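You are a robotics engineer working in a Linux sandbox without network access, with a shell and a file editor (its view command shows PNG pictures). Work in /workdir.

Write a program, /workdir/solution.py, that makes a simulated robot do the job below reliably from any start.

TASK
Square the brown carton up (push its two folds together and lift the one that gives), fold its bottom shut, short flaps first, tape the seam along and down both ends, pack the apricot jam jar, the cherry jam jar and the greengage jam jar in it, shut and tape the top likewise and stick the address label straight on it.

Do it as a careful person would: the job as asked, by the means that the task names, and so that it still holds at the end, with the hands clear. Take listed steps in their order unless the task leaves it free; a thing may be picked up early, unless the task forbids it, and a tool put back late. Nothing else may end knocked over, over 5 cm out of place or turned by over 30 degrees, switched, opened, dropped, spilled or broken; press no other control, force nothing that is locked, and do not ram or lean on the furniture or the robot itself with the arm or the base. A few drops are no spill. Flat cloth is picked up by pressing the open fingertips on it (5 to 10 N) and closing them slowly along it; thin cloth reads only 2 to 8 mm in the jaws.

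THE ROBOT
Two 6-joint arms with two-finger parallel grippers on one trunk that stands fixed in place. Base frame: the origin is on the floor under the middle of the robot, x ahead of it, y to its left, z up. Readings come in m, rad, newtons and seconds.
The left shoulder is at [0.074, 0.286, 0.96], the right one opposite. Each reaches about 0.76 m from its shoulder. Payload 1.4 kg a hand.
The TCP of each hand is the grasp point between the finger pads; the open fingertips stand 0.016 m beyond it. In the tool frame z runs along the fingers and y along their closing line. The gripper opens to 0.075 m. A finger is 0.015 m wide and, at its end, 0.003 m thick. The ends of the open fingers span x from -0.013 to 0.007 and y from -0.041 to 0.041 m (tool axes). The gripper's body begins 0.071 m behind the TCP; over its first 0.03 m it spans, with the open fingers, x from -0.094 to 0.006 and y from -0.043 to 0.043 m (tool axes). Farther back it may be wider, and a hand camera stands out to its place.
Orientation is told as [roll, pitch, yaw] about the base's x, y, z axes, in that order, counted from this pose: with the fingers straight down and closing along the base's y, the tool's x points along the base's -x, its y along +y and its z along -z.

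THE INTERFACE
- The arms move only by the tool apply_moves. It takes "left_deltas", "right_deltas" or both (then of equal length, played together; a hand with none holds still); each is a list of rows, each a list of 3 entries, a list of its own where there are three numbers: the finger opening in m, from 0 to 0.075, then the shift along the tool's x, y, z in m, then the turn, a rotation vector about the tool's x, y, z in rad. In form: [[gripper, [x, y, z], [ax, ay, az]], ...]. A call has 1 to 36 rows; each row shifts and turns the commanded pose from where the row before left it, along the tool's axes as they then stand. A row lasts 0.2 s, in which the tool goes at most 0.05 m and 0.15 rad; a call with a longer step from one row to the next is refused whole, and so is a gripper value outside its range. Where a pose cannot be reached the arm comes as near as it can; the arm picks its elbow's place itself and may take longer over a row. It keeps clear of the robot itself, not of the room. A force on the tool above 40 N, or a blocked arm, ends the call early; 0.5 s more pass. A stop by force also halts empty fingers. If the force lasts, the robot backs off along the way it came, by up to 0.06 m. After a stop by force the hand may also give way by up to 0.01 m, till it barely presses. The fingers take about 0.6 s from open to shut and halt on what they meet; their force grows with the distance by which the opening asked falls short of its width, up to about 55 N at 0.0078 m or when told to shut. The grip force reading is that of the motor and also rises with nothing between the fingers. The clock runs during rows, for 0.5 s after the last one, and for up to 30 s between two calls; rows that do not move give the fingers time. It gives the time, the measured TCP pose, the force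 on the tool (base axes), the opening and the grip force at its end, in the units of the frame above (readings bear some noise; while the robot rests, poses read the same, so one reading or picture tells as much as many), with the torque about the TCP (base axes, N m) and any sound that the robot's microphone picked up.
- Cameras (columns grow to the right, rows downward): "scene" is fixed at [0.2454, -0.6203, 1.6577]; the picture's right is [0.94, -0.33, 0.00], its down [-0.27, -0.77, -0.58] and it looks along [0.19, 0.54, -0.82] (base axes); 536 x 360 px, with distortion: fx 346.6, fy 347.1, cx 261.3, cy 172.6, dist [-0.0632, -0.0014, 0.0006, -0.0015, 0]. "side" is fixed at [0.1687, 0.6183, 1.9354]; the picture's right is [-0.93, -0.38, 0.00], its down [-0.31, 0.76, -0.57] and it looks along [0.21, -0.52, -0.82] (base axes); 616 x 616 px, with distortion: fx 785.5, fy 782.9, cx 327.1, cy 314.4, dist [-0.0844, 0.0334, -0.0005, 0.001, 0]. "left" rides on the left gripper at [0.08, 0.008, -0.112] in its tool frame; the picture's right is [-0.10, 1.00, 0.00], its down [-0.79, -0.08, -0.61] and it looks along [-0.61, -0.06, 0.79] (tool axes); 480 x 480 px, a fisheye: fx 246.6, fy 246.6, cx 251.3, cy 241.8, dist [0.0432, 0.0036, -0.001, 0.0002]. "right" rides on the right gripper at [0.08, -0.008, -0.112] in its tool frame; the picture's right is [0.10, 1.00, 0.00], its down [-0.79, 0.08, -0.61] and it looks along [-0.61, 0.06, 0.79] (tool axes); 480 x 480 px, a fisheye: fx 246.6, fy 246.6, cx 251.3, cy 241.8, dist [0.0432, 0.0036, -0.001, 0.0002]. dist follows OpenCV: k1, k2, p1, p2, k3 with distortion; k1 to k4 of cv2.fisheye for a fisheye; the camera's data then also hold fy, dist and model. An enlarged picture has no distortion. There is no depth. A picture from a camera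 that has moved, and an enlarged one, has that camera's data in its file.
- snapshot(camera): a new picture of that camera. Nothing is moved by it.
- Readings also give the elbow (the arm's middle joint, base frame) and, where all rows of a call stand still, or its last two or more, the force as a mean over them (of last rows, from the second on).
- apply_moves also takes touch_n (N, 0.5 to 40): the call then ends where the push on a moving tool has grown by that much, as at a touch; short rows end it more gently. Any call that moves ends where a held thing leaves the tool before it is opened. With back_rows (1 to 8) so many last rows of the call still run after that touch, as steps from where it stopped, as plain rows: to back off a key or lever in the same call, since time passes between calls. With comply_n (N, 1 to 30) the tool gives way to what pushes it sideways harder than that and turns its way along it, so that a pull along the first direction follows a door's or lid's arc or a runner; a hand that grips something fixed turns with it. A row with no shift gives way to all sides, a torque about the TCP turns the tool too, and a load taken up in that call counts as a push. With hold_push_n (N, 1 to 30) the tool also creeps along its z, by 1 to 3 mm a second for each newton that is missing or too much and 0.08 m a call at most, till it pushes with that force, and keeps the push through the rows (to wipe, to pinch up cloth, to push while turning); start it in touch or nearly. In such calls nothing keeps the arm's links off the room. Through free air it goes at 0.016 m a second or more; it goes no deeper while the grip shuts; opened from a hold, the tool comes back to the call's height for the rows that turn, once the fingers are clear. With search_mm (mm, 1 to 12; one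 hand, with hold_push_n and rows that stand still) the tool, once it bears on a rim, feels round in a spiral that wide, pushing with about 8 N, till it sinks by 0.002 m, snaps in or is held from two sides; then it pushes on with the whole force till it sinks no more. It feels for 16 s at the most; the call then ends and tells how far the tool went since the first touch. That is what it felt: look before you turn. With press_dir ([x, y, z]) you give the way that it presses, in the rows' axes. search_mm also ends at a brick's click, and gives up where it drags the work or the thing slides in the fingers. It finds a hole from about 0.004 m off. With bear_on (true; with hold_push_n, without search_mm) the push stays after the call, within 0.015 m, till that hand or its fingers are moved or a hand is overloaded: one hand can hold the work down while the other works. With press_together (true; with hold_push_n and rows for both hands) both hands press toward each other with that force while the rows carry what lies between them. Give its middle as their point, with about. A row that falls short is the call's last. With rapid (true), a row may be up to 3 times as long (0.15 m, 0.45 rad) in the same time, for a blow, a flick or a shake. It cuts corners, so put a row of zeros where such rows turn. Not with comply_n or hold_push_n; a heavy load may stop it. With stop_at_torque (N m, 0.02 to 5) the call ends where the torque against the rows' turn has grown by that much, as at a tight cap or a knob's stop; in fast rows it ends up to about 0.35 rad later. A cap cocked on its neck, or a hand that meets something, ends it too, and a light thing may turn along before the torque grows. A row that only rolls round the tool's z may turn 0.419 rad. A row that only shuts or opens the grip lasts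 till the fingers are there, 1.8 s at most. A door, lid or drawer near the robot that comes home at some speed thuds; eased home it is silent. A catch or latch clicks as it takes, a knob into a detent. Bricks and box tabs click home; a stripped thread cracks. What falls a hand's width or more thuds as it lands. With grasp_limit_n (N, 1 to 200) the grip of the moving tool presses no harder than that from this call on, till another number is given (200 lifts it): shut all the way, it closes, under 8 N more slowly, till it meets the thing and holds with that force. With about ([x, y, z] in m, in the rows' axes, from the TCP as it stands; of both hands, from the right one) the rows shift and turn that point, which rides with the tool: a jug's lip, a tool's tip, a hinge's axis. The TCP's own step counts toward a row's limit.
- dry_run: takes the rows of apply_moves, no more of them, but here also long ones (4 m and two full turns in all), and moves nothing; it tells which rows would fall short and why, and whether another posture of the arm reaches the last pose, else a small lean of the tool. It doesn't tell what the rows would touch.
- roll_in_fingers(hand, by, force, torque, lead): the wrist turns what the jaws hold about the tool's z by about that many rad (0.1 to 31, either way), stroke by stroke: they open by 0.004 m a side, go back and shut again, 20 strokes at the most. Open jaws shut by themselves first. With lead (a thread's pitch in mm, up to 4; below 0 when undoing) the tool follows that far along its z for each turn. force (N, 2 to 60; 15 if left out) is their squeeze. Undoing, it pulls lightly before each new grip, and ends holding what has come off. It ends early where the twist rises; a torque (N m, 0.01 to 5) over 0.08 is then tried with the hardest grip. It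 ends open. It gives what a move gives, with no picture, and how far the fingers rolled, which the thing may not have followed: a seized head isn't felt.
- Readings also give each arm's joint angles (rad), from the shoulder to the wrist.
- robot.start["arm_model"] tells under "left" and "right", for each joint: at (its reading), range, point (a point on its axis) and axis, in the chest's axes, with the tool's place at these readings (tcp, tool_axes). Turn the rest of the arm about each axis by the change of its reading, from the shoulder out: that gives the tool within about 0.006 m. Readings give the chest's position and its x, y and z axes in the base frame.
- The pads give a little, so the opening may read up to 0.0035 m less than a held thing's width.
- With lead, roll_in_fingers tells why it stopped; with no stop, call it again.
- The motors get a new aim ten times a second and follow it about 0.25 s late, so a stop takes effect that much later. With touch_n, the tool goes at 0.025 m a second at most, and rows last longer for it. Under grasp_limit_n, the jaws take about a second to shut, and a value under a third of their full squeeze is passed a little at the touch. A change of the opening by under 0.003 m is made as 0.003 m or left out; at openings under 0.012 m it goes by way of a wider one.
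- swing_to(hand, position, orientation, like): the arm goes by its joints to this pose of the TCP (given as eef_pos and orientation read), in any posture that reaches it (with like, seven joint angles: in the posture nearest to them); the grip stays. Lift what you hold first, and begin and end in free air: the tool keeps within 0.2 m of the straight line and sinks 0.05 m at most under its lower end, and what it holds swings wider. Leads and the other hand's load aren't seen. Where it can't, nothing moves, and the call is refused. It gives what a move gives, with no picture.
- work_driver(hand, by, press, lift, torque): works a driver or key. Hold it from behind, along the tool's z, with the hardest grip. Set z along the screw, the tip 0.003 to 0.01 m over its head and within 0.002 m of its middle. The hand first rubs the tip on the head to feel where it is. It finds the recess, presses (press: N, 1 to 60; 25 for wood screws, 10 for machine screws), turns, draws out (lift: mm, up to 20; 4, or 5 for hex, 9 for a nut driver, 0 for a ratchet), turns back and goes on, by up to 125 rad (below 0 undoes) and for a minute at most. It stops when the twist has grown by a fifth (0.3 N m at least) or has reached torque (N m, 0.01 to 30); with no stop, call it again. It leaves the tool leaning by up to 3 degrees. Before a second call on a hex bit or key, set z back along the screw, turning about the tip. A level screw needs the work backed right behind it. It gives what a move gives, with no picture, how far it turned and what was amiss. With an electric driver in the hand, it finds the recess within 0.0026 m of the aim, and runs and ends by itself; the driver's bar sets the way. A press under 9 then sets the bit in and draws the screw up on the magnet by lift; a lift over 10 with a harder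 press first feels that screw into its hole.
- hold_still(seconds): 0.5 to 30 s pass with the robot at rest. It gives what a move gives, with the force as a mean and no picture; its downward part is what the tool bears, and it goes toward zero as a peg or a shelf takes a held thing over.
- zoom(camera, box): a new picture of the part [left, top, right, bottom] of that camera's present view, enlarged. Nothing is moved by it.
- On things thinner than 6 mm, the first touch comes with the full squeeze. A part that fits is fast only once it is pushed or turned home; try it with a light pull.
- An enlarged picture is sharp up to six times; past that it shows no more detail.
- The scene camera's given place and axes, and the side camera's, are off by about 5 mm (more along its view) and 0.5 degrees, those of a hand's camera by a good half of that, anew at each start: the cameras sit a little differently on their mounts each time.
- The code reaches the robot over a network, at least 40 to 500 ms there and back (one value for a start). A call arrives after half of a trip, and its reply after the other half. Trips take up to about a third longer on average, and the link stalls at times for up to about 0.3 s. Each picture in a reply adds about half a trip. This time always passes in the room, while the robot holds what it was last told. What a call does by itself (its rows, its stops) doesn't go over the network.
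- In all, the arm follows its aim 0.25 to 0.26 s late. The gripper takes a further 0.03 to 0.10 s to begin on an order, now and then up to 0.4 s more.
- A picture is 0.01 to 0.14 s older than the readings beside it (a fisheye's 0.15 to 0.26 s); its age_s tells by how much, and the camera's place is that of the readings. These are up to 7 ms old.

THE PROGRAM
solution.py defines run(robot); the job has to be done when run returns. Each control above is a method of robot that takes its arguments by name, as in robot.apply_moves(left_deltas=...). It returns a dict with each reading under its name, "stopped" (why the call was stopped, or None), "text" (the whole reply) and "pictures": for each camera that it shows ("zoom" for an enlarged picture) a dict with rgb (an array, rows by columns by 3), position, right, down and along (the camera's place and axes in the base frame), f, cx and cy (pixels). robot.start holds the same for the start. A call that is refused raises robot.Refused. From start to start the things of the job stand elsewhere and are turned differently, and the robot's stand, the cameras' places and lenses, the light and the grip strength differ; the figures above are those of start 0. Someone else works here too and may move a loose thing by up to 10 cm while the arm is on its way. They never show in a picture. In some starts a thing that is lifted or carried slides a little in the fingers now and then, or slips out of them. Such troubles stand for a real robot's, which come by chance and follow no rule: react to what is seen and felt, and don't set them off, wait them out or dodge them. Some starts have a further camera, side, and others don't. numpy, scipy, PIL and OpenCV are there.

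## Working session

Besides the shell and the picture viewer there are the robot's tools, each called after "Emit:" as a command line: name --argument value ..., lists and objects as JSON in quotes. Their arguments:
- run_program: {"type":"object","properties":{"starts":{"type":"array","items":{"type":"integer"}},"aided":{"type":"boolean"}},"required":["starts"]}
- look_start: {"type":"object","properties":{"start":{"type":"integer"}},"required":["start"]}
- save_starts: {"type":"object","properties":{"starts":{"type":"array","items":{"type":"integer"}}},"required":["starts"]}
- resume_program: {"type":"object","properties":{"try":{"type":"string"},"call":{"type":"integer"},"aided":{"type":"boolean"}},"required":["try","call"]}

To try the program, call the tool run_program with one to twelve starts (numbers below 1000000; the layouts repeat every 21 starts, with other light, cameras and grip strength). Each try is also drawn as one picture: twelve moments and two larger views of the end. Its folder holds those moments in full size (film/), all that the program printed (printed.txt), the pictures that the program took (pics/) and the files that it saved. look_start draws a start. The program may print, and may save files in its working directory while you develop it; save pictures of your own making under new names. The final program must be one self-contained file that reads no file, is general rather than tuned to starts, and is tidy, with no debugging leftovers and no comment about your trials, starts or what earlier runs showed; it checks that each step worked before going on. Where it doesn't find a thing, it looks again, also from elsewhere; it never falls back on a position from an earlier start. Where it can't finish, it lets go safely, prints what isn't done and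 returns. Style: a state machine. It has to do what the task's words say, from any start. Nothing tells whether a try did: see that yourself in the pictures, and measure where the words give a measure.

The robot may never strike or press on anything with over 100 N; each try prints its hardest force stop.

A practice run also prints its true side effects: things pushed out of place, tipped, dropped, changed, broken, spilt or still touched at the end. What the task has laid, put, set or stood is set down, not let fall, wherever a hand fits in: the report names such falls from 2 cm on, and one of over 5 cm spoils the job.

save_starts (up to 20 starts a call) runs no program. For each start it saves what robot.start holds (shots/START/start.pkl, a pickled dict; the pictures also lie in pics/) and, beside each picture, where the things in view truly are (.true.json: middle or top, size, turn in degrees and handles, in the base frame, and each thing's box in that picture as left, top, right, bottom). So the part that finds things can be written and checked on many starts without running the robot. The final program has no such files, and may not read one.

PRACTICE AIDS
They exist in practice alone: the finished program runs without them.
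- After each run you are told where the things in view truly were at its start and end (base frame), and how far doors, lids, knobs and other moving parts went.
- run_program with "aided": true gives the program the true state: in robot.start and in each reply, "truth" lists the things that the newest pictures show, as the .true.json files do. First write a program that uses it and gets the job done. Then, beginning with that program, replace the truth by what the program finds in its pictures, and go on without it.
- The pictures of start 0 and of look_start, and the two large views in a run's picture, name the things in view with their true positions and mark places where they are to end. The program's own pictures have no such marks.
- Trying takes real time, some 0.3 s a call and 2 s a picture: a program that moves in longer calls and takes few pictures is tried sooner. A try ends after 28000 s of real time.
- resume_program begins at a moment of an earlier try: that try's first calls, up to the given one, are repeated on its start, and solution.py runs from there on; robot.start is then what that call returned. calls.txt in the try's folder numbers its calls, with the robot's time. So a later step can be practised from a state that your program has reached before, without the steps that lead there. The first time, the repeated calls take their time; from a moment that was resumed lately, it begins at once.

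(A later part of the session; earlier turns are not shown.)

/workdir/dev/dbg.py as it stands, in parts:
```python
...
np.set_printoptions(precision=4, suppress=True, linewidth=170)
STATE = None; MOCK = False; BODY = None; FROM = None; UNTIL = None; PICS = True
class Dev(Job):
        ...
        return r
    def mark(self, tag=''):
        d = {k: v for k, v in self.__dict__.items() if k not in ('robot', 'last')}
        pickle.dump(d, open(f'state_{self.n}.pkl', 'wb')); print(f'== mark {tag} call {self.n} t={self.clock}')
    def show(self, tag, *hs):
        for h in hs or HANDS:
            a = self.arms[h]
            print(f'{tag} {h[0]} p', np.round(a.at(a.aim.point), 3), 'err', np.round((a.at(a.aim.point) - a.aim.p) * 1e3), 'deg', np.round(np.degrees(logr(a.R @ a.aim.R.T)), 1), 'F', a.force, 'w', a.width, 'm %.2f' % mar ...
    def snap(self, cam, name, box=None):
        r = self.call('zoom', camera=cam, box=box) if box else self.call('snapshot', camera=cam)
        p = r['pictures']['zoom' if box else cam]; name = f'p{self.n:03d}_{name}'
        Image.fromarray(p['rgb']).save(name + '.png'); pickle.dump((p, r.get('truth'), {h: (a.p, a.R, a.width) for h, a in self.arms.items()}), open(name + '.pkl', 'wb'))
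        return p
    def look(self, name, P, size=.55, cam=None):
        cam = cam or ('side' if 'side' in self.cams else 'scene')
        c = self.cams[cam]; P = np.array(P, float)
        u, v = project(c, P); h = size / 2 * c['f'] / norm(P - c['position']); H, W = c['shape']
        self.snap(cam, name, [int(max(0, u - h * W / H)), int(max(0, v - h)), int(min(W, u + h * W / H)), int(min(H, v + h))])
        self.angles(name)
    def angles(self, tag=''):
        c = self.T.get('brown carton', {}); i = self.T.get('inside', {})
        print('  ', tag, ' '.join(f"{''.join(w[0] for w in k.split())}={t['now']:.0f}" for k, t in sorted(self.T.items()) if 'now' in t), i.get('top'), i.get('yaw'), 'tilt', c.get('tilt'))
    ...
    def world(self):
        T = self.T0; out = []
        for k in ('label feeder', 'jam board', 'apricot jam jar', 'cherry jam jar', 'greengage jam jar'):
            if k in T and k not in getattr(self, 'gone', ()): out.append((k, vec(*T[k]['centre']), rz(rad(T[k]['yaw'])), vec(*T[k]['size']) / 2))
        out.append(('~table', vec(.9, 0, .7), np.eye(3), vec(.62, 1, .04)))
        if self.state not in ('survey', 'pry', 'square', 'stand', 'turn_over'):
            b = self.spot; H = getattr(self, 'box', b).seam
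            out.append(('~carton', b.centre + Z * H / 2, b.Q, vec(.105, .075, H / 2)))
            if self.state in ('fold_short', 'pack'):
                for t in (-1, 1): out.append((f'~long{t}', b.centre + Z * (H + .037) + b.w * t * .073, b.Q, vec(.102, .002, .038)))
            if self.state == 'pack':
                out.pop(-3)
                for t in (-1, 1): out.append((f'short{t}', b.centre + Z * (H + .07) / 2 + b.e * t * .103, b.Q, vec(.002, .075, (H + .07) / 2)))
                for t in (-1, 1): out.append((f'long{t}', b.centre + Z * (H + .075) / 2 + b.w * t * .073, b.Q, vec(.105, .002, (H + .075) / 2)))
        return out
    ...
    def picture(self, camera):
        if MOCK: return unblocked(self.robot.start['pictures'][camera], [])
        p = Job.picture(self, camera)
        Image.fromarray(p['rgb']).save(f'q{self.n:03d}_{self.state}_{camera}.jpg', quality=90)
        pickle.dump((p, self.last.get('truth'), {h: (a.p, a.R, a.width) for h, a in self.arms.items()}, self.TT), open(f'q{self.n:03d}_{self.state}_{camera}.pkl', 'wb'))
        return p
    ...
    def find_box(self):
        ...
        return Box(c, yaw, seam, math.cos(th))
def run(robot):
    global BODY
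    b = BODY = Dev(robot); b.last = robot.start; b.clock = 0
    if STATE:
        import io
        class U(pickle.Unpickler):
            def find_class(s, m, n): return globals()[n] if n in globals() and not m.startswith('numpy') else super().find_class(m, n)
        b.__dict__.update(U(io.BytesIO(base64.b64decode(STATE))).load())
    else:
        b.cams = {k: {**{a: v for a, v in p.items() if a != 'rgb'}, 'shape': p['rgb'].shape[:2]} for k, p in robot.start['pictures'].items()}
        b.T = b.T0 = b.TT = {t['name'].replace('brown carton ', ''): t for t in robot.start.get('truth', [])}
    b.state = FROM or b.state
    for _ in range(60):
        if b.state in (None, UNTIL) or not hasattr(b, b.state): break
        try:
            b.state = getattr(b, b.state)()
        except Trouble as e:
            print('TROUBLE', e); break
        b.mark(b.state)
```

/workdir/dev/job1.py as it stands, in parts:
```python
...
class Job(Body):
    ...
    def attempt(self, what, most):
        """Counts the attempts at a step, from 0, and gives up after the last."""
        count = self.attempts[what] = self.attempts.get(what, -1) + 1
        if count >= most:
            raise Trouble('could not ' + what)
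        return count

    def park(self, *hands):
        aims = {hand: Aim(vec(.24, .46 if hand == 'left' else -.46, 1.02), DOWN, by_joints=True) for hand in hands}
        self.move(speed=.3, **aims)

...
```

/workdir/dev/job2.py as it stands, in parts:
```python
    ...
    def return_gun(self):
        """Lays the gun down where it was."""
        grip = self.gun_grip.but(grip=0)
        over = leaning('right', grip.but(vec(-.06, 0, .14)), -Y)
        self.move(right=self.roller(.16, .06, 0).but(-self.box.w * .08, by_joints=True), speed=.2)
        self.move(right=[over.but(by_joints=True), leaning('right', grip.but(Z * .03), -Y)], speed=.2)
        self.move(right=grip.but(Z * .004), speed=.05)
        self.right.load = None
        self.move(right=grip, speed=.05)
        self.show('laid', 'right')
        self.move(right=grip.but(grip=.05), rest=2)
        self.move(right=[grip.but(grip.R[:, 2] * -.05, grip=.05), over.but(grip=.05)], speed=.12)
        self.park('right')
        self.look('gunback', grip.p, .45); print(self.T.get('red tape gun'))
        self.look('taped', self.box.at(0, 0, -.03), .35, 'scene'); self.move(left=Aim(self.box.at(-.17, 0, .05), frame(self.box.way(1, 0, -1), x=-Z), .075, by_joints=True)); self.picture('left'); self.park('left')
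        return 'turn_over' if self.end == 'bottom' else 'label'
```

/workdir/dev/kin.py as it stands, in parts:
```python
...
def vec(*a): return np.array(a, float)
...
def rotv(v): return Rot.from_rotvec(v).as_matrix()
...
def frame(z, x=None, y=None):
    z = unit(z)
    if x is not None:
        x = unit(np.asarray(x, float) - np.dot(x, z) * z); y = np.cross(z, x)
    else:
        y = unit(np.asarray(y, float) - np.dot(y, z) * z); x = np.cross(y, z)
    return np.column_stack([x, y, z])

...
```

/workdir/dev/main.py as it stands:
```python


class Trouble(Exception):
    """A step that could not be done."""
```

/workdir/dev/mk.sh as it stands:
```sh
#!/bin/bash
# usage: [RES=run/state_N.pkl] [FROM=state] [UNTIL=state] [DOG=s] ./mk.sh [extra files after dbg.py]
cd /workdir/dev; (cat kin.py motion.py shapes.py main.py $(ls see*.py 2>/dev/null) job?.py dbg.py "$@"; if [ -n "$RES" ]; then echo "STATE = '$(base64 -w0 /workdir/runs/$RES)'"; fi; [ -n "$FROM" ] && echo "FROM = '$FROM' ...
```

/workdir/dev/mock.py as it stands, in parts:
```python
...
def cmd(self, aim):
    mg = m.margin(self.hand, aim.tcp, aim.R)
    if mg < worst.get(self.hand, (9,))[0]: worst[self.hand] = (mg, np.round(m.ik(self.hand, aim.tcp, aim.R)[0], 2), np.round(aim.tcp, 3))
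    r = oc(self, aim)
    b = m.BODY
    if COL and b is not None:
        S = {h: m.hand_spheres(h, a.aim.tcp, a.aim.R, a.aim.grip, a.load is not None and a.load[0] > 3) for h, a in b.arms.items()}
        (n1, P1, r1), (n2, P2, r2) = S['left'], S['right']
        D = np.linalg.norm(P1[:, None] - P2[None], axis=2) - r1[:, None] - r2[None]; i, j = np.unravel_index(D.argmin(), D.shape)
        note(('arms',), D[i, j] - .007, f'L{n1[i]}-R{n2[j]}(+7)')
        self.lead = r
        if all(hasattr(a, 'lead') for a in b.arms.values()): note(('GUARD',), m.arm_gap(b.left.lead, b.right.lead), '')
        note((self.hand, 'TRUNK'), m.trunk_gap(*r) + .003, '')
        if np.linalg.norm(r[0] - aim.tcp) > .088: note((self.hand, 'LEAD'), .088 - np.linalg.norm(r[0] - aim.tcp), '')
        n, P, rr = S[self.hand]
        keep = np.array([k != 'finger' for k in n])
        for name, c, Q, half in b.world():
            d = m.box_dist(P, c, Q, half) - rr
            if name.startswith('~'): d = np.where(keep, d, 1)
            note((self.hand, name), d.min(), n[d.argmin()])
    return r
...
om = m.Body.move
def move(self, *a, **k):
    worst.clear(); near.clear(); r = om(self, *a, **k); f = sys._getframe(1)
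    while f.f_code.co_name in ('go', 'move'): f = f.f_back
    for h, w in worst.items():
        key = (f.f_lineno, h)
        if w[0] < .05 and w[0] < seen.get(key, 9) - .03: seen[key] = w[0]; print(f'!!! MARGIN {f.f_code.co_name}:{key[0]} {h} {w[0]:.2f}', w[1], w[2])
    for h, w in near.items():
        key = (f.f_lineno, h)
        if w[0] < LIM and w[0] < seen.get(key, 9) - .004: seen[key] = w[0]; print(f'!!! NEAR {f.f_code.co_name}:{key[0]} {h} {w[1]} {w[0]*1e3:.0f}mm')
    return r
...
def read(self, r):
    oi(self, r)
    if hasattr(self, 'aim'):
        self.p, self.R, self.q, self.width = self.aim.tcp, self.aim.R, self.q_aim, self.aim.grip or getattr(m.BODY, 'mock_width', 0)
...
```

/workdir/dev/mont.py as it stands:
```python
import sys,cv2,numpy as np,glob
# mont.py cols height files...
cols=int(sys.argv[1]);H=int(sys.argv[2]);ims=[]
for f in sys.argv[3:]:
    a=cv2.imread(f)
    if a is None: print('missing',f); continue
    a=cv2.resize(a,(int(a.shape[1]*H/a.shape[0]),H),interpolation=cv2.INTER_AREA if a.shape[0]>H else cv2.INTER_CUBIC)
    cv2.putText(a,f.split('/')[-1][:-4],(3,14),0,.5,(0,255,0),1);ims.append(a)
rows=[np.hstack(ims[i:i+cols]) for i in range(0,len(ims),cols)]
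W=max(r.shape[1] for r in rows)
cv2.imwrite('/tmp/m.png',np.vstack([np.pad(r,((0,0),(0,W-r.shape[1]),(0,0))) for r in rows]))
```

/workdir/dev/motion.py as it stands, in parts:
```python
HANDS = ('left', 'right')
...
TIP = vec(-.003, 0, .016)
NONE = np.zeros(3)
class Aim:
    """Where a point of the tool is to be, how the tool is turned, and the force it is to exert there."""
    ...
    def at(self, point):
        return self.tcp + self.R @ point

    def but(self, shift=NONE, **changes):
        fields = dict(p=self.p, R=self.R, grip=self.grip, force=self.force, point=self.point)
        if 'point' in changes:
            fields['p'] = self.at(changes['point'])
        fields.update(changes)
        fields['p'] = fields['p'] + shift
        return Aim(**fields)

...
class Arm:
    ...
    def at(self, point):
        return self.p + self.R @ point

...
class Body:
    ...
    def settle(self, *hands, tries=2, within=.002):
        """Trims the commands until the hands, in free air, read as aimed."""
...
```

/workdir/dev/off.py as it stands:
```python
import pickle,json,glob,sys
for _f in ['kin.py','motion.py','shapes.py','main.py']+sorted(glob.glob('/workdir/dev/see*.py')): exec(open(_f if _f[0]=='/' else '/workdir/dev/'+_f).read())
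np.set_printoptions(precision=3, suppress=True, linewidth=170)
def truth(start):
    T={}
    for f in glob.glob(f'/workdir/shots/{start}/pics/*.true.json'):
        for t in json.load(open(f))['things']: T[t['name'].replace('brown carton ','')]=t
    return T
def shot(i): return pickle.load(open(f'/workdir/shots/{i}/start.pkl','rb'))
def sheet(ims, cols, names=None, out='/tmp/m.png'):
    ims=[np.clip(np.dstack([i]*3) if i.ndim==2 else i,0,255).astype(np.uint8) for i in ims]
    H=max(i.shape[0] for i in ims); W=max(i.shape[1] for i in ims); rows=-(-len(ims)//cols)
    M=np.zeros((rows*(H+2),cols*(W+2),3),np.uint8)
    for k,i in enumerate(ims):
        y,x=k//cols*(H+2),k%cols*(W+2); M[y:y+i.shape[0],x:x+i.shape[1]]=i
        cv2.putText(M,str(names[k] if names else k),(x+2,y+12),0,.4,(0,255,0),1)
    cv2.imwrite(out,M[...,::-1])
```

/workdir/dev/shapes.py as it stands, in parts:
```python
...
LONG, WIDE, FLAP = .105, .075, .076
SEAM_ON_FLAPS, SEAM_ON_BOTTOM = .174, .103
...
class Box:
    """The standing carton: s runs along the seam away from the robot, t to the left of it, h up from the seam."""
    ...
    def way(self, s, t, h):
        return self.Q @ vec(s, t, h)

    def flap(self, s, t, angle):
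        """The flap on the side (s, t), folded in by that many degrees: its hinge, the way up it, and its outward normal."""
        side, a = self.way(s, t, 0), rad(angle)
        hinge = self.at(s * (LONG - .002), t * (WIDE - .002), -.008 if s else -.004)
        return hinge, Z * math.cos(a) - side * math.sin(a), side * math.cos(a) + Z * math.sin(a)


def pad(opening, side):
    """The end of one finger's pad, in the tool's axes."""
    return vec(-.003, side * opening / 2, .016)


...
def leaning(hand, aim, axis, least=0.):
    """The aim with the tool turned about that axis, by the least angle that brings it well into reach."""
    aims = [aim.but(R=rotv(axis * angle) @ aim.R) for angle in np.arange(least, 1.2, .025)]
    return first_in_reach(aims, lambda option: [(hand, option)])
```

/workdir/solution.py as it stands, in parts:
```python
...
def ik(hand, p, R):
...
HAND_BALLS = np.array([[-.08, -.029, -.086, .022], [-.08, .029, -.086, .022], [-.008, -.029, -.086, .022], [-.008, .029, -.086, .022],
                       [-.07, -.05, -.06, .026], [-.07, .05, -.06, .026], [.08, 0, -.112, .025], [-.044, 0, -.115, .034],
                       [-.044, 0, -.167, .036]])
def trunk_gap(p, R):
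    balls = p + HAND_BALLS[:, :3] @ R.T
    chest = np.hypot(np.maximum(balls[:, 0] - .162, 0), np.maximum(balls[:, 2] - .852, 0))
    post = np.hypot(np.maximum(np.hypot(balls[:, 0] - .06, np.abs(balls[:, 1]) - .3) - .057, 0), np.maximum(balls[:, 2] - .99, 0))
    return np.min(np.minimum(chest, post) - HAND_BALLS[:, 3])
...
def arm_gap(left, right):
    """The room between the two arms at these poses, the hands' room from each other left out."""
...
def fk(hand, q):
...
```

View /tmp/m.png

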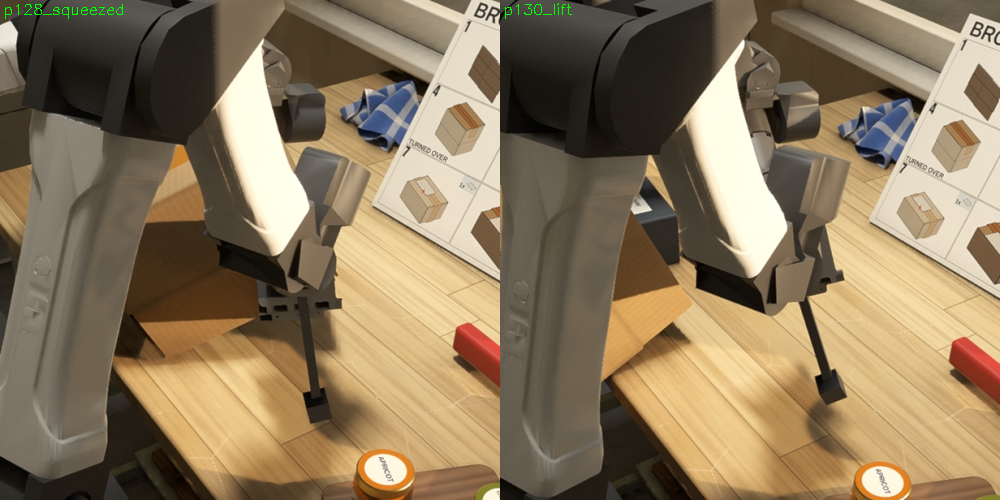

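```bash
cd /workdir/dev
cat > job3.py <<'E'

    def tip_over(self):
        """Takes the carton's near corners between both hands' pads and stands it on its far end."""
        self.attempt('tip the carton on its end', 3)
        box, goal = self.find_box(), self.spot

        def clasp(at, s, z, lean, force, gap=0.):
            aims = {}
            for hand, side in ('left', 1), ('right', -1):
                R = frame(rotv(-at.e * side * .8) @ -Z, x=-at.e)
                aim = Aim(at.centre + at.way(s, side * (WIDE + gap), z), R, .075, -at.w * side * force, pad(.075, -np.sign(R[2, 1])))
                aims[hand] = leaning(hand, aim, -at.w, lean)
            return aims

        def play(*steps, **how):
            return self.move(**{hand: [aims[hand] for aims in steps] for hand in HANDS}, **how)

        over = clasp(box, -.1, .17, 1.1, 0, .04)
        self.move(**{hand: aim.but(by_joints=True) for hand, aim in over.items()}, speed=.25)
        play(clasp(box, -.072, .115, 1.25, 0, .018))
        self.settle(*HANDS)
        self.show('ready')
        play(clasp(box, -.072, .115, 1.25, 1), clasp(box, -.072, .115, 1.25, 7), speed=.05)
        self.show('squeezed'); self.look('squeezed', box.at(0, 0, -.08), .55)
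        for s, z, lean in (-.05, .17, 1), (-.02, .21, .7), (0, .235, .35), (.04, .225, .3), (.04, .175, .3):
            play(clasp(goal if z > .17 else box, s, z, lean, 7), speed=.07)
            self.show(f'z {z}'); self.look('lift', box.at(0, 0, -.03), .6)
        play(clasp(goal, .04, .175, .3, 0), clasp(goal, .04, .18, .3, 0, .02), clasp(goal, .02, .26, .5, 0, .04), speed=.08)
        self.park(*HANDS)
        self.look('over', box.at(0, 0, -.06), .55)
        return 'turn_over'

    def turn_over(self):
        """Takes the carton, which stands on its end, by a long flap and sets it down on its bottom."""
        self.attempt('set the carton on its bottom', 3)
        box, goal = self.find_tipped(), self.spot

        def pinch(at, s, z, lean, grip=0, force=NONE):
            R = frame(rotv(-at.w * lean) @ -Z, x=-at.e)
            return Aim(at.centre + at.way(s, -WIDE + .002, z), R, grip, force, TIP)

        self.move(left=[pinch(box, -.13, .22, 1.1, .04).but(by_joints=True), pinch(box, -.11, .155, 1.45, .04)], speed=.25)
        self.settle('left')
        self.move(left=pinch(box, -.052, .15, 1.45, .04), speed=.08)
        self.move(left=pinch(box, -.052, .15, 1.45), rest=3)
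        self.show('shut', 'left'); self.angles()
        for s, z, lean in (-.052, .185, 1.3), (-.02, .22, .8), (.045, .23, .3), (.045, .185, .3), (.045, .138, .3):
            self.move(left=leaning('left', pinch(goal, s, z, 0), -goal.w, lean), speed=.1)
            self.show(f'z {z}', 'left'); self.look('lift', box.at(0, 0, -.03), .6)
        down = self.left.aim
        self.move(left=down.but(grip=.025), rest=1)
        self.move(left=leaning('left', down.but(goal.way(-.03, 0, .07), grip=.025), -goal.w), speed=.1)
        self.park('left')
        self.look('over', box.at(0, 0, -.06), .55)
        self.end, self.seam = 'top', SEAM_ON_BOTTOM
        return 'pack'
E
python3 - <<'E'
s=open('/workdir/dev/job2.py').read()
s=s.replace("""        self.look('gunback', grip.p, .45); print(self.T.get('red tape gun'))
        self.look('taped', self.box.at(0, 0, -.03), .35, 'scene'); self.move(left=Aim(self.box.at(-.17, 0, .05), frame(self.box.way(1, 0, -1), x=-Z), .075, by_joints=True)); self.picture('left'); self.park('left')
        return 'turn_over' if""","""        return 'tip_over' if""")
open('/workdir/dev/job2.py','w').write(s)
s=open('/workdir/dev/dbg.py').read()
s=s.replace("'stand', 'turn_over')","'stand', 'turn_over', 'tip_over')")
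s=s.replace("def run(robot):","""    def both(self):
        self.snap('scene', 'boxs'); T = {**self.T}; self.snap('side' if 'side' in self.cams else 'scene', 'boxs'); T.update(self.T); return T
    def find_tipped(self):
        if MOCK: return Box(self.spot.centre, self.spot.yaw, .21)
        T = self.both(); i = vec(*T['inside']['top']); w = T.get('right wall', T.get('left wall'))
        e = vec(*w['axis']); e *= np.sign(e @ self.spot.e)
        print('tipped', i, e); return Box(i - e * .078, math.atan2(e[1], e[0]), .21)
def run(robot):""")
open('/workdir/dev/dbg.py','w').write(s)
E
RES=075_start11/state_119.pkl FROM=tip_over DOG=400 ./mk.sh; timeout 300 python3 mock.py 11; FROM=tip_over ./mk.sh; sed -i 's/    b.state = FROM or b.state/    b.state = FROM or b.state\n    if FROM and not STATE: b.find_scene()/' dbg.py; FROM=tip_over ./mk.sh;  timeout 300 python3 mock.py 0 7 10
```

```text
ok
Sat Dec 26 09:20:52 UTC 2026
--- start 11
wall 0 s
ok
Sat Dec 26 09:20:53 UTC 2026
ok
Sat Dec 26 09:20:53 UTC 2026
--- start 0
spot [ 0.451 -0.02   0.74 ]
wall 0 sTraceback (most recent call last):
  File "/workdir/dev/mock.py", line 69, in <module>
    print('--- start', start); m.run(R()); print('sim time %.0f' % R.t)
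                               ~~~~~^^^^^
  File "solution.py", line 956, in run
    _run(robot)
    ~~~~^^^^^^^
  File "solution.py", line 932, in run
    b.state = getattr(b, b.state)()
              ~~~~~~~~~~~~~~~~~~~^^
  File "solution.py", line 790, in tip_over
    play(clasp(box, -.072, .115, 1.25, 0, .018))
         ~~~~~^^^^^^^^^^^^^^^^^^^^^^^^^^^^^^^^^
  File "solution.py", line 782, in clasp
    aims[hand] = leaning(hand, aim, -at.w, lean)
                 ~~~~~~~^^^^^^^^^^^^^^^^^^^^^^^^
  File "solution.py", line 364, in leaning
    return first_in_reach(aims, lambda option: [(hand, option)])
  File "solution.py", line 358, in first_in_reach
    return best[1]
           ~~~~^^^
TypeError: 'NoneType' object is not subscriptable
Traceback (most recent call last):
  File "/workdir/dev/mock.py", line 69, in <module>
    print('--- start', start); m.run(R()); print('sim time %.0f' % R.t)
                               ~~~~~^^^^^
  File "solution.py", line 956, in run
    _run(robot)
    ~~~~^^^^^^^
  File "solution.py", line 933, in run
    b.state = getattr(b, b.state)()
              ~~~~~~~~~~~~~~~~~~~^^
  File "solution.py", line 790, in tip_over
    play(clasp(box, -.072, .115, 1.25, 0, .018))
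         ~~~~~^^^^^^^^^^^^^^^^^^^^^^^^^^^^^^^^^
  File "solution.py", line 782, in clasp
    aims[hand] = leaning(hand, aim, -at.w, lean)
                 ~~~~~~~^^^^^^^^^^^^^^^^^^^^^^^^
  File "solution.py", line 364, in leaning
    return first_in_reach(aims, lambda option: [(hand, option)])
  File "solution.py", line 358, in first_in_reach
    return best[1]
           ~~~~^^^
TypeError: 'NoneType' object is not subscriptable
```

```bash
cd /workdir/dev; sed -i 's/np.arange(least, 1.2, .025)/np.arange(least, least + 1, .025)/' shapes.py; FROM=tip_over ./mk.sh;  timeout 300 python3 mock.py 0 11 7 10
```

```text
ok
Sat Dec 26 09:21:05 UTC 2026
--- start 0
spot [ 0.451 -0.02   0.74 ]
!!! MARGIN play:786 right -0.12 [ 1.13 -0.04  2.8  -0.8   2.35  0.57] [ 0.293 -0.037  0.906]
!!! NEAR play:786 ('left', 'label feeder') camera 6mm
!!! NEAR play:786 ('right', 'TRUNK')  -17mm
!!! MARGIN turn_over:812 left 0.05 [ 1.15  0.17  2.69 -1.05  2.19  0.14] [ 0.301 -0.018  0.909]
!!! NEAR turn_over:812 ('left', 'TRUNK')  7mm
wall 1 s
sim time 49
--- start 11
spot [ 0.45   -0.0065  0.74  ]
!!! MARGIN play:786 right -0.12 [ 1.16  0.    2.75 -0.78  2.38  0.59] [ 0.292 -0.024  0.906]
!!! NEAR play:786 ('left', 'label feeder') camera -16mm
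!!! NEAR play:786 ('right', 'TRUNK')  -18mm
!!! MARGIN turn_over:812 left 0.04 [ 1.13  0.14  2.74 -1.07  2.17  0.13] [ 0.301 -0.005  0.908]
!!! NEAR turn_over:812 ('left', 'TRUNK')  6mm
wall 1 s
sim time 48
--- start 7
spot [0.45  0.011 0.74 ]
!!! MARGIN play:786 right -0.10 [ 1.19  0.21  2.7  -1.    2.43  0.5 ] [ 0.3   -0.005  0.89 ]
!!! NEAR play:786 ('right', 'TRUNK')  -11mm
!!! MARGIN turn_over:812 left 0.04 [ 1.1   0.08  2.8  -1.08  2.14  0.13] [0.3   0.013 0.909]
!!! NEAR turn_over:812 ('left', 'TRUNK')  6mm
wall 1 s
sim time 49
--- start 10
spot [0.491 0.06  0.74 ]
wall 1 s
sim time 48
```

```bash
cd /workdir/dev; sed -i 's/side \* .8) @ -Z, x=-at.e/side * .92) @ -Z, x=-at.e/; s/-.1, .17, 1.1, 0, .04/-.085, .19, .8, 0, .04/; s/-.072, .115, 1.25/-.075, .118, .98/g; s/(-.05, .17, 1), (-.02, .21, .7)/(-.05, .17, .8), (-.02, .21, .6)/; s/pinch(box, -.13, .22, 1.1, .04)/pinch(box, -.11, .22, 1.1, .04)/; s/-.11, .155, 1.45, .04/-.105, .165, 1.4, .04/; s/-.052, .15, 1.45/-.052, .155, 1.4/g' job3.py; FROM=tip_over ./mk.sh;  timeout 300 python3 mock.py 0 11 7 10;  RES=075_start11/state_119.pkl FROM=tip_over DOG=400 ./mk.sh
```

```text
ok
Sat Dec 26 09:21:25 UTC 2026
--- start 0
spot [ 0.451 -0.02   0.74 ]
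!!! MARGIN play:786 right -0.07 [ 0.99  0.    2.87 -0.99  2.09  0.53] [ 0.306 -0.041  0.897]
!!! NEAR play:786 ('right', 'TRUNK')  -8mm
wall 1 s
sim time 48
--- start 11
spot [ 0.45   -0.0065  0.74  ]
!!! MARGIN play:786 right -0.08 [ 1.04  0.06  2.83 -1.    2.14  0.53] [ 0.305 -0.027  0.897]
!!! NEAR play:786 ('right', 'TRUNK')  -9mm
wall 1 s
sim time 48
--- start 7
spot [0.45  0.011 0.74 ]
!!! MARGIN play:786 right -0.05 [ 1.09  0.19  2.78 -1.1   2.21  0.49] [ 0.306 -0.008  0.89 ]
!!! NEAR play:786 ('right', 'TRUNK')  -8mm
wall 1 s
sim time 49
--- start 10
spot [0.491 0.06  0.74 ]
wall 1 s
sim time 47
ok
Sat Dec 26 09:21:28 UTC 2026
```

```bash
cd /workdir/dev; sed -i 's/-.075, .118, .98/-.075, .13, .8/g; s/-.085, .19, .8, 0, .04/-.085, .2, .7, 0, .04/; s/(-.05, .17, .8), (-.02, .21, .6)/(-.05, .18, .7), (-.02, .215, .5)/; s/goal if z > .17/goal if z > .19 or s > 0/' job3.py; FROM=tip_over ./mk.sh;  timeout 300 python3 mock.py 0 11 7 10;  RES=075_start11/state_119.pkl FROM=tip_over DOG=400 ./mk.sh
```

```text
ok
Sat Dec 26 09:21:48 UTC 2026
--- start 0
spot [ 0.451 -0.02   0.74 ]
wall 1 s
sim time 46
--- start 11
spot [ 0.45   -0.0065  0.74  ]
wall 1 s
sim time 46
--- start 7
spot [0.45  0.011 0.74 ]
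wall 1 s
sim time 46
--- start 10
spot [0.491 0.06  0.74 ]
wall 1 s
sim time 47
ok
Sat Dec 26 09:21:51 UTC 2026
```

Emit:
resume_program --try "075_start11" --call 119 --aided true

```text
start 11: the program ran to its end; ended at 293 s after 43 calls; force stops 0; side effects: parcel front bottom is still touched; parcel does not stay where it was left; picture: runs/077_start11/film.png
truly, at the start (base frame, m): brown carton middle [0.415, 0.065, 0.742], turned -86.0 degrees; apricot jam jar middle [0.379, -0.288, 0.782], turned -112.0 degrees; brown carton inside top [0.373, 0.062, 0.818], turned -86.0 degrees; cherry jam jar middle [0.338, -0.39, 0.782], turned -112.0 degrees; greengage jam jar middle [0.438, -0.371, 0.782], turned -112.0 degrees; address label middle [0.373, 0.281, 0.815], turned -97.0 degrees; brown carton right bottom flap middle [0.346, -0.12, 0.744], turned to -0.0 degrees (shut 90.0, open 0.0); brown carton back bottom flap middle [0.34, -0.091, 0.751], turned to 0.0 degrees (shut 90.0, open 0.0); brown carton right wall middle [0.429, -0.114, 0.744], turned to 2.0 degrees (shut 90.0, open 0.0); label feeder middle [0.399, 0.278, 0.777], turned -97.0 degrees; brown carton back wall middle [0.426, -0.084, 0.751], turned to 178.0 degrees (shut 90.0, open 0.0); jam board middle [0.396, -0.354, 0.746], turned -112.0 degrees; brown carton right top flap middle [0.511, -0.108, 0.744], turned to -0.0 degrees (shut 90.0, open 0.0); brown carton back top flap middle [0.512, -0.077, 0.751], turned to 0.0 degrees (shut 90.0, open 0.0); brown carton front bottom flap middle [0.328, 0.059, 0.742], turned to 0.0 degrees (shut 90.0, open 0.0); brown carton left bottom flap middle [0.33, 0.089, 0.748], turned to 0.0 degrees (shut 90.0, open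 0.0)
truly, at the end (base frame, m): brown carton middle [0.384, -0.074, 0.862], turned -35.0 degrees; apricot jam jar middle [0.379, -0.288, 0.782], turned -112.0 degrees; brown carton inside top [0.421, -0.018, 0.919], turned -35.0 degrees; cherry jam jar middle [0.338, -0.39, 0.782], turned -112.0 degrees; greengage jam jar middle [0.438, -0.371, 0.782], turned -112.0 degrees; address label middle [0.373, 0.281, 0.815], turned -97.0 degrees; brown carton front bottom flap middle [0.399, -0.05, 0.917], turned to 90.1 degrees (shut 90.0, open 0.0); brown carton left bottom flap middle [0.364, 0.021, 0.919], turned to 89.8 degrees (shut 90.0, open 0.0); brown carton left wall middle [0.338, 0.049, 0.875], turned to 90.0 degrees (shut 90.0, open 0.0); brown carton back bottom flap middle [0.441, 0.013, 0.932], turned to 90.1 degrees (shut 90.0, open 0.0); brown carton right bottom flap middle [0.477, -0.057, 0.922], turned to 89.8 degrees (shut 90.0, open 0.0); brown carton front top flap middle [0.397, -0.058, 0.779], turned to 6.0 degrees (shut 90.0, open 0.0); brown carton left top flap middle [0.349, 0.061, 0.794], turned to 1.2 degrees (shut 90.0, open 0.0); brown carton back wall middle [0.468, 0.051, 0.892], turned to 90.0 degrees (shut 90.0, open 0.0); brown carton right wall middle [0.514, -0.072, 0.88], turned to 90.0 degrees (shut 90.0, open 0.0); brown carton back top flap middle [0.479, 0.064, 0.808], turned to 0.9 degrees (shut 90.0, open 0.0)
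truly, parts that move: brown carton right bottom flap turns from 90 (shut) to 0 (open) degrees: -0 at the start, -0 to 89.9 on the way, 89.8 at the end; brown carton back bottom flap turns from 90 (shut) to 0 (open) degrees: 0 at the start, 0 to 90.2 on the way, 90.1 at the end; brown carton right wall turns from 90 (shut) to 0 (open) degrees: 2 at the start, 2 to 90.1 on the way, 90 at the end; brown carton back wall turns from 90 (shut) to 0 (open) degrees: 178 at the start, 89.9 to 178 on the way, 90 at the end; brown carton right top flap turns from 90 (shut) to 0 (open) degrees: -0 at the start, -0 to 1.1 on the way, 1.1 at the end; brown carton back top flap turns from 90 (shut) to 0 (open) degrees: 0 at the start, 0 to 1.4 on the way, 0.9 at the end; brown carton front bottom flap turns from 90 (shut) to 0 (open) degrees: 0 at the start, 0 to 90.1 on the way, 90.1 at the end; brown carton left bottom flap turns from 90 (shut) to 0 (open) degrees: 0 at the start, 0 to 89.9 on the way, 89.8 at the end
bf=90 ftf=6 lbf=90 ltf=1 lw=90 rbf=90 rw=90 [0.42, -0.025, 0.918] -34.0 tilt 76
[149] None ["left hand out of reach, approached as far as the arm can: row 1 (row 1: the arm would meet the robot's body; short by 0.024 m and 0.122 rad)"]
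z 0.185 l p [ 0.326 -0.043  0.915] err [0. 0. 0.] deg [0. 0. 0.] F [-0.5 -0.4  8.1] w 0.0 m 0.13
   lift bbf=90 btf=1 bw=90 fbf=90 ftf=6 lbf=90 ltf=1 lw=90 rbf=90 rw=90 [0.42, -0.025, 0.918] -34.0 tilt 76
[151] None ["left hand out of reach, approached as far as the arm can: row 1 (row 1: the arm would meet the robot's body; short by 0.023 m and 0.14 rad)"]
z 0.22 l p [ 0.326 -0.043  0.915] err [0. 0. 0.] deg [0. 0. 0.] F [-0.4 -0.8  7.3] w 0.0 m 0.13
   lift bbf=90 btf=1 bw=90 fbf=90 ftf=6 lbf=90 ltf=1 lw=90 rbf=90 rw=90 [0.42, -0.025, 0.918] -34.0 tilt 76
[153] None ["left hand out of reach, approached as far as the arm can: row 1 (row 1: the arm would meet the robot's body; short by 0.022 m and 0.122 rad)"]
z 0.23 l p [ 0.326 -0.043  0.915] err [0. 0. 0.] deg [0. 0. 0.] F [ 0.8 -0.9  8.6] w 0.0 m 0.13
   lift bbf=90 btf=1 bw=90 fbf=90 ftf=6 lbf=90 ltf=1 lw=90 rbf=90 rw=90 [0.42, -0.025, 0.918] -34.0 tilt 76
[155] None ["left hand out of reach, approached as far as the arm can: row 1 (row 1: the arm would meet the robot's body; short by 0.022 m and 0.122 rad)"]
z 0.185 l p [ 0.326 -0.043  0.915] err [0. 0. 0.] deg [0. 0. 0.] F [-0.6 -1.5  7.1] w 0.0 m 0.12
   lift bbf=90 btf=1 bw=90 fbf=90 ftf=6 lbf=90 ltf=1 lw=90 rbf=90 rw=90 [0.42, -0.026, 0.918] -34.0 tilt 76
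[157] None ["left hand out of reach, approached as far as the arm can: row 1 (row 1: the arm would meet the robot's body; short by 0.023 m and 0.122 rad)"]
z 0.138 l p [ 0.326 -0.043  0.915] err [0. 0. 0.] deg [0. 0. 0.] F [-0.3 -1.8  6.8] w 0.0 m 0.12
   lift bbf=90 btf=1 bw=90 fbf=90 ftf=6 lbf=90 ltf=1 lw=90 rbf=90 rw=90 [0.42, -0.026, 0.918] -34.0 tilt 76
[159] None ["left hand out of reach, approached as far as the arm can: row 1 (row 1: the arm would meet the robot's body; short by 0.025 m and 0.122 rad)"]
[160] None ["left hand out of reach, approached as far as the arm can: row 1 (row 1: the arm would meet the robot's body; short by 0.026 m and 0.105 rad)"]
[161] None ["left hand out of reach, approached as far as the arm can: row 1 (row 1: the arm would meet the robot's body; short by 0.011 m and 0.105 rad)"]
   over bbf=90 btf=1 bw=90 fbf=90 ftf=6 lbf=90 ltf=1 lw=90 rbf=90 rw=90 [0.421, -0.018, 0.919] -35.0 tilt 79
== mark pack call 162 t=292.5
wall 119 s
```

```bash
cd /workdir/runs/077_start11; cat printed.txt | cut -c1-150; python3 /workdir/dev/mont.py 5 260 $(ls p1*.png | grep -v box)
```

```text
   box lbf=90 lw=90 [0.444, 0.03, 0.906] -29.0 tilt 90
box [0.4439 0.0301 0.906 ] -29.000000000000004 90.1
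[124] None ["right hand out of reach, approached as far as the arm can: row 3 (row 3: the arm would meet the robot's body; short by 0.003 m and 0.0 ra
[126] None ["right hand out of reach, approached as far as the arm can: row 1 (row 1: the arm would meet the robot's body; short by 0.021 m and 0.052 
ready l p [0.426 0.148 0.871] err [2. 0. 1.] deg [-0.1 -0.3  0.3] F [-1.7 -1.2 -0.1] w 0.0749 m 0.40
ready r p [0.312 0.007 0.898] err [0. 0. 0.] deg [0. 0. 0.] F [0.9 0.  0.8] w 0.0748 m 0.10
[127] None ["right hand out of reach, approached as far as the arm can: row 1 (row 1: the arm would meet the robot's body; short by 0.009 m and 0.035 
squeezed l p [0.42  0.142 0.868] err [ 6. 10. -2.] deg [-0.   0.4 -0.2] F [ 1.4  0.8 -0.7] w 0.0749 m 0.41
squeezed r p [0.311 0.007 0.894] err [0. 0. 0.] deg [0. 0. 0.] F [ 1.1 -0.9  0.5] w 0.0748 m 0.08
   squeezed bbf=90 btf=0 bw=90 fbf=90 ftf=2 lbf=90 ltf=1 lw=90 rbf=90 [0.444, 0.03, 0.906] -29.0 tilt 90
z 0.18 l p [0.441 0.125 0.926] err [4. 5. 6.] deg [-0.4 -0.8  0. ] F [-2.3 -0.3 -0.8] w 0.0749 m 0.45
z 0.18 r p [0.37  0.019 0.952] err [ 6. 30. 32.] deg [ 7.4 -4.1  2.8] F [-1.2 -0.1 -1.8] w 0.0748 m 0.63
   lift bbf=90 btf=0 bw=90 fbf=90 lbf=90 ltf=1 lw=90 rbf=90 rw=90 [0.447, 0.033, 0.906] -31.0 tilt 90
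z 0.215 l p [0.472 0.069 0.964] err [1. 1. 9.] deg [-0.4 -1.4 -0.2] F [-2.5  0.2 -0.3] w 0.0749 m 0.25
z 0.215 r p [ 0.404 -0.036  0.983] err [ 9. 26. 28.] deg [ 5.5 -5.1  2.3] F [-0.3  0.4 -0.9] w 0.0748 m 0.78
   lift bbf=90 btf=0 bw=90 fbf=90 ftf=1 lbf=90 ltf=1 lw=90 rbf=90 rw=90 [0.447, 0.033, 0.906] -31.0 tilt 90
z 0.235 l p [0.485 0.057 0.985] err [-2. -1. 10.] deg [-0.  -1.2 -0.6] F [-3.3  0.4 -1.1] w 0.0749 m 0.14
z 0.235 r p [ 0.423 -0.049  0.994] err [10. 22. 19.] deg [ 4.3 -4.9  1.9] F [-1.6 -0.3 -0.9] w 0.0748 m 0.95
   lift bbf=90 btf=0 bw=90 fbf=90 ftf=1 lbf=90 ltf=1 lw=90 rbf=90 rw=90 [0.447, 0.033, 0.906] -31.0 tilt 90
z 0.225 l p [0.52  0.037 0.976] err [-2. -2. 11.] deg [ 0.  -1.4 -1.5] F [-4.3  1.1 -1. ] w 0.0749 m 0.08
z 0.225 r p [ 0.454 -0.07   0.981] err [ 7. 22. 16.] deg [ 3.5 -4.2  2.5] F [-2.   0.1 -0.9] w 0.0748 m 1.05
   lift bbf=90 btf=0 bw=90 fbf=90 ftf=1 lbf=90 lw=90 rbf=90 rtf=1 rw=90 [0.447, 0.033, 0.906] -31.0 tilt 90
z 0.175 l p [0.524 0.039 0.923] err [2. 0. 8.] deg [-0.1 -0.7 -1.4] F [-1.8  0.7  1.3] w 0.0748 m 0.11
z 0.175 r p [ 0.454 -0.07   0.934] err [ 7. 22. 19.] deg [ 3.5 -4.1  2.7] F [ 0.3 -0.3  1.6] w 0.0748 m 0.92
   lift bbf=90 btf=0 bw=90 fbf=90 ftf=1 lbf=90 lw=90 rbf=90 rtf=1 rw=90 [0.447, 0.033, 0.906] -31.0 tilt 90
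   over lw=90 [0.442, 0.022, 0.906] -31.0 tilt 90
== mark turn_over call 141 t=272.6
tipped [0.442 0.022 0.906] [0. 0. 0.]
[146] None ["left hand out of reach, approached as far as the arm can: row 1 (row 1: the arm would meet the robot's body; short by 0.025 m and 0.122 r
[147] None ["left hand out of reach, approached as far as the arm can: row 1 (row 1: the arm would meet the robot's body; short by 0.024 m and 0.122 r
[148] None ["left hand out of reach, approached as far as the arm can: row 1 (row 1: the arm would meet the robot's body; short by 0.023 m and 0.14 ra
shut l p [ 0.326 -0.043  0.915] err [0. 0. 0.] deg [0. 0. 0.] F [-0.2 -1.1  8. ] w 0.0 m 0.13
    bbf=90 btf=1 bw=90 fbf=90 ftf=6 lbf=90 ltf=1 lw=90 rbf=90 rw=90 [0.42, -0.025, 0.918] -34.0 tilt 76
[149] None ["left hand out of reach, approached as far as the arm can: row 1 (row 1: the arm would meet the robot's body; short by 0.024 m and 0.122 r
z 0.185 l p [ 0.326 -0.043  0.915] err [0. 0. 0.] deg [0. 0. 0.] F [-0.5 -0.4  8.1] w 0.0 m 0.13
   lift bbf=90 btf=1 bw=90 fbf=90 ftf=6 lbf=90 ltf=1 lw=90 rbf=90 rw=90 [0.42, -0.025, 0.918] -34.0 tilt 76
[151] None ["left hand out of reach, approached as far as the arm can: row 1 (row 1: the arm would meet the robot's body; short by 0.023 m and 0.14 ra
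z 0.22 l p [ 0.326 -0.043  0.915] err [0. 0. 0.] deg [0. 0. 0.] F [-0.4 -0.8  7.3] w 0.0 m 0.13
   lift bbf=90 btf=1 bw=90 fbf=90 ftf=6 lbf=90 ltf=1 lw=90 rbf=90 rw=90 [0.42, -0.025, 0.918] -34.0 tilt 76
[153] None ["left hand out of reach, approached as far as the arm can: row 1 (row 1: the arm would meet the robot's body; short by 0.022 m and 0.122 r
z 0.23 l p [ 0.326 -0.043  0.915] err [0. 0. 0.] deg [0. 0. 0.] F [ 0.8 -0.9  8.6] w 0.0 m 0.13
   lift bbf=90 btf=1 bw=90 fbf=90 ftf=6 lbf=90 ltf=1 lw=90 rbf=90 rw=90 [0.42, -0.025, 0.918] -34.0 tilt 76
[155] None ["left hand out of reach, approached as far as the arm can: row 1 (row 1: the arm would meet the robot's body; short by 0.022 m and 0.122 r
z 0.185 l p [ 0.326 -0.043  0.915] err [0. 0. 0.] deg [0. 0. 0.] F [-0.6 -1.5  7.1] w 0.0 m 0.12
   lift bbf=90 btf=1 bw=90 fbf=90 ftf=6 lbf=90 ltf=1 lw=90 rbf=90 rw=90 [0.42, -0.026, 0.918] -34.0 tilt 76
[157] None ["left hand out of reach, approached as far as the arm can: row 1 (row 1: the arm would meet the robot's body; short by 0.023 m and 0.122 r
z 0.138 l p [ 0.326 -0.043  0.915] err [0. 0. 0.] deg [0. 0. 0.] F [-0.3 -1.8  6.8] w 0.0 m 0.12
   lift bbf=90 btf=1 bw=90 fbf=90 ftf=6 lbf=90 ltf=1 lw=90 rbf=90 rw=90 [0.42, -0.026, 0.918] -34.0 tilt 76
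[159] None ["left hand out of reach, approached as far as the arm can: row 1 (row 1: the arm would meet the robot's body; short by 0.025 m and 0.122 r
[160] None ["left hand out of reach, approached as far as the arm can: row 1 (row 1: the arm would meet the robot's body; short by 0.026 m and 0.105 r
[161] None ["left hand out of reach, approached as far as the arm can: row 1 (row 1: the arm would meet the robot's body; short by 0.011 m and 0.105 r
   over bbf=90 btf=1 bw=90 fbf=90 ftf=6 lbf=90 ltf=1 lw=90 rbf=90 rw=90 [0.421, -0.018, 0.919] -35.0 tilt 79
== mark pack call 162 t=292.5
wall 119 s
```

View /tmp/m.png

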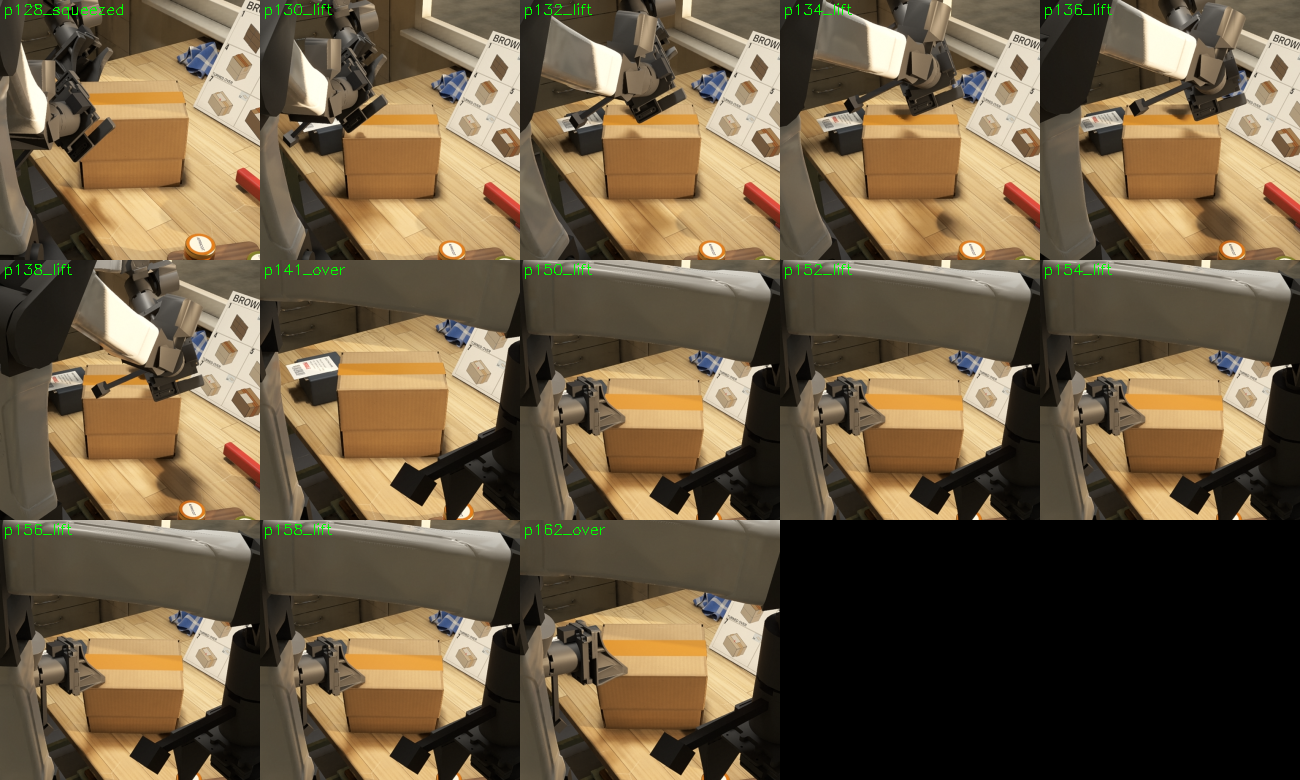

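```bash
cd /workdir/runs; grep -l "dry_run" */solution.py | head -20; ls 064* 065* 066* | head -40; python3 - <<'E'
exec(open('/workdir/dev/off.py').read())
for f,h in ('077_start11/p128_squeezed','right'),('077_start11/p150_lift','left'):
    p,T,H=pickle.load(open(f+'.pkl','rb')); p,R,w=H[h]
    print(h,p,R[:,2],R[:,0],trunk_gap(p,R),arm_gap(H['left'][:2],H['right'][:2])); print(p+HAND_BALLS[:,:3]@R.T); print(np.array(fk(h,ik(h,p,R)[0])[2]), ik(h,p,R)[0])
E
```

```text
058_start0/solution.py
062_start0/solution.py
064_start0/solution.py
064_start11/solution.py
064_start8/solution.py
065_start0/solution.py
065_start8/solution.py
064_start0:
arms.pkl
calls.txt
film
film.png
pics
printed.txt
solution.py

064_start11:
arms.pkl
calls.txt
film
film.png
pics
printed.txt
solution.py

064_start8:
arms.pkl
calls.txt
film
film.png
pics
printed.txt
solution.py

065_start0:
arms.pkl
calls.txt
film
film.png
pics
printed.txt
solution.py

065_start8:
arms.pkl
calls.txt
film
right [0.311 0.007 0.894] [ 0.768  0.479 -0.426] [-0.609  0.337 -0.718] 0.01002527440990144 0.23555891999888123
[[ 0.3   -0.085  0.972]
 [ 0.288 -0.038  1.004]
 [ 0.256 -0.06   0.92 ]
 [ 0.244 -0.013  0.952]
 [ 0.318 -0.086  0.942]
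 [ 0.298 -0.005  0.997]
 [ 0.176 -0.02   0.884]
 [ 0.25  -0.063  0.974]
 [ 0.21  -0.088  0.996]]
[[ 0.072 -0.284  0.96 ]
 [ 0.078 -0.274  1.224]
 [ 0.172 -0.142  1.03 ]
 [ 0.21  -0.088  0.996]] [ 0.956  0.046  2.641 -0.644  1.929  0.831]
left [ 0.326 -0.043  0.915] [ 0.987  0.003 -0.159] [-0.158 -0.088 -0.984] 0.01572527826828536 0.22061732622459015
[[ 0.254 -0.065  1.01 ]
 [ 0.253 -0.007  1.005]
 [ 0.243 -0.071  0.939]
 [ 0.242 -0.014  0.934]
 [ 0.279 -0.087  0.997]
 [ 0.277  0.013  0.989]
 [ 0.203 -0.05   0.854]
 [ 0.219 -0.039  0.976]
 [ 0.168 -0.04   0.985]]
[[ 0.066  0.281  0.96 ]
 [ 0.096  0.186  1.205]
 [ 0.148  0.023  1.019]
 [ 0.168 -0.04   0.985]] [ 1.263  0.387  2.248 -0.572  2.799  0.555]
```

```bash
cd /workdir/dev; sed -i 's/-.075, .13, .8/-.075, .14, .5/g; s/-.085, .2, .7, 0, .04/-.08, .22, .5, 0, .035/; s/(-.05, .18, .7), (-.02, .215, .5), (0, .235, .35), (.04, .225, .3), (.04, .175, .3)/(-.05, .19, .4), (-.02, .225, .25), (-.01, .245, .1), (.015, .215, .05), (.055, .175, 0)/; s/goal, .04, .175, .3, 0), clasp(goal, .04, .18, .3, 0, .02), clasp(goal, .02, .26, .5, 0, .04)/goal, .055, .175, 0, 0), clasp(goal, .055, .18, 0, 0, .02), clasp(goal, .03, .26, .3, 0, .04)/' job3.py
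python3 - <<'E'
s=open('/workdir/dev/dbg.py').read()
s=s.replace("    def mark(self","""    def move(self, *a, **k):
        why = Job.move(self, *a, **k)
        if why == 'out of reach' and STRICT: raise Trouble('OUT OF REACH')
        return why
    def mark(self""").replace("PICS = True","PICS = True; STRICT = True")
open('/workdir/dev/dbg.py','w').write(s)
s=open('/workdir/dev/mock.py').read()
s=s.replace("m.trunk_gap(*r) + .003","m.trunk_gap(*r) - .012")
open('/workdir/dev/mock.py','w').write(s)
E
FROM=tip_over ./mk.sh;  timeout 300 python3 mock.py 0 11 7 10;  RES=075_start11/state_119.pkl FROM=tip_over DOG=400 ./mk.sh
```

```text
ok
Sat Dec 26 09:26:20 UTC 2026
--- start 0
spot [ 0.451 -0.02   0.74 ]
!!! NEAR turn_over:812 ('left', 'TRUNK')  -2mm
wall 1 s
sim time 46
--- start 11
spot [ 0.45   -0.0065  0.74  ]
!!! NEAR turn_over:812 ('left', 'TRUNK')  -3mm
wall 1 s
sim time 45
--- start 7
spot [0.45  0.011 0.74 ]
!!! NEAR turn_over:812 ('left', 'TRUNK')  -3mm
wall 1 s
sim time 46
--- start 10
spot [0.491 0.06  0.74 ]
wall 1 s
sim time 47
ok
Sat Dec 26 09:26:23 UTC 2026
```

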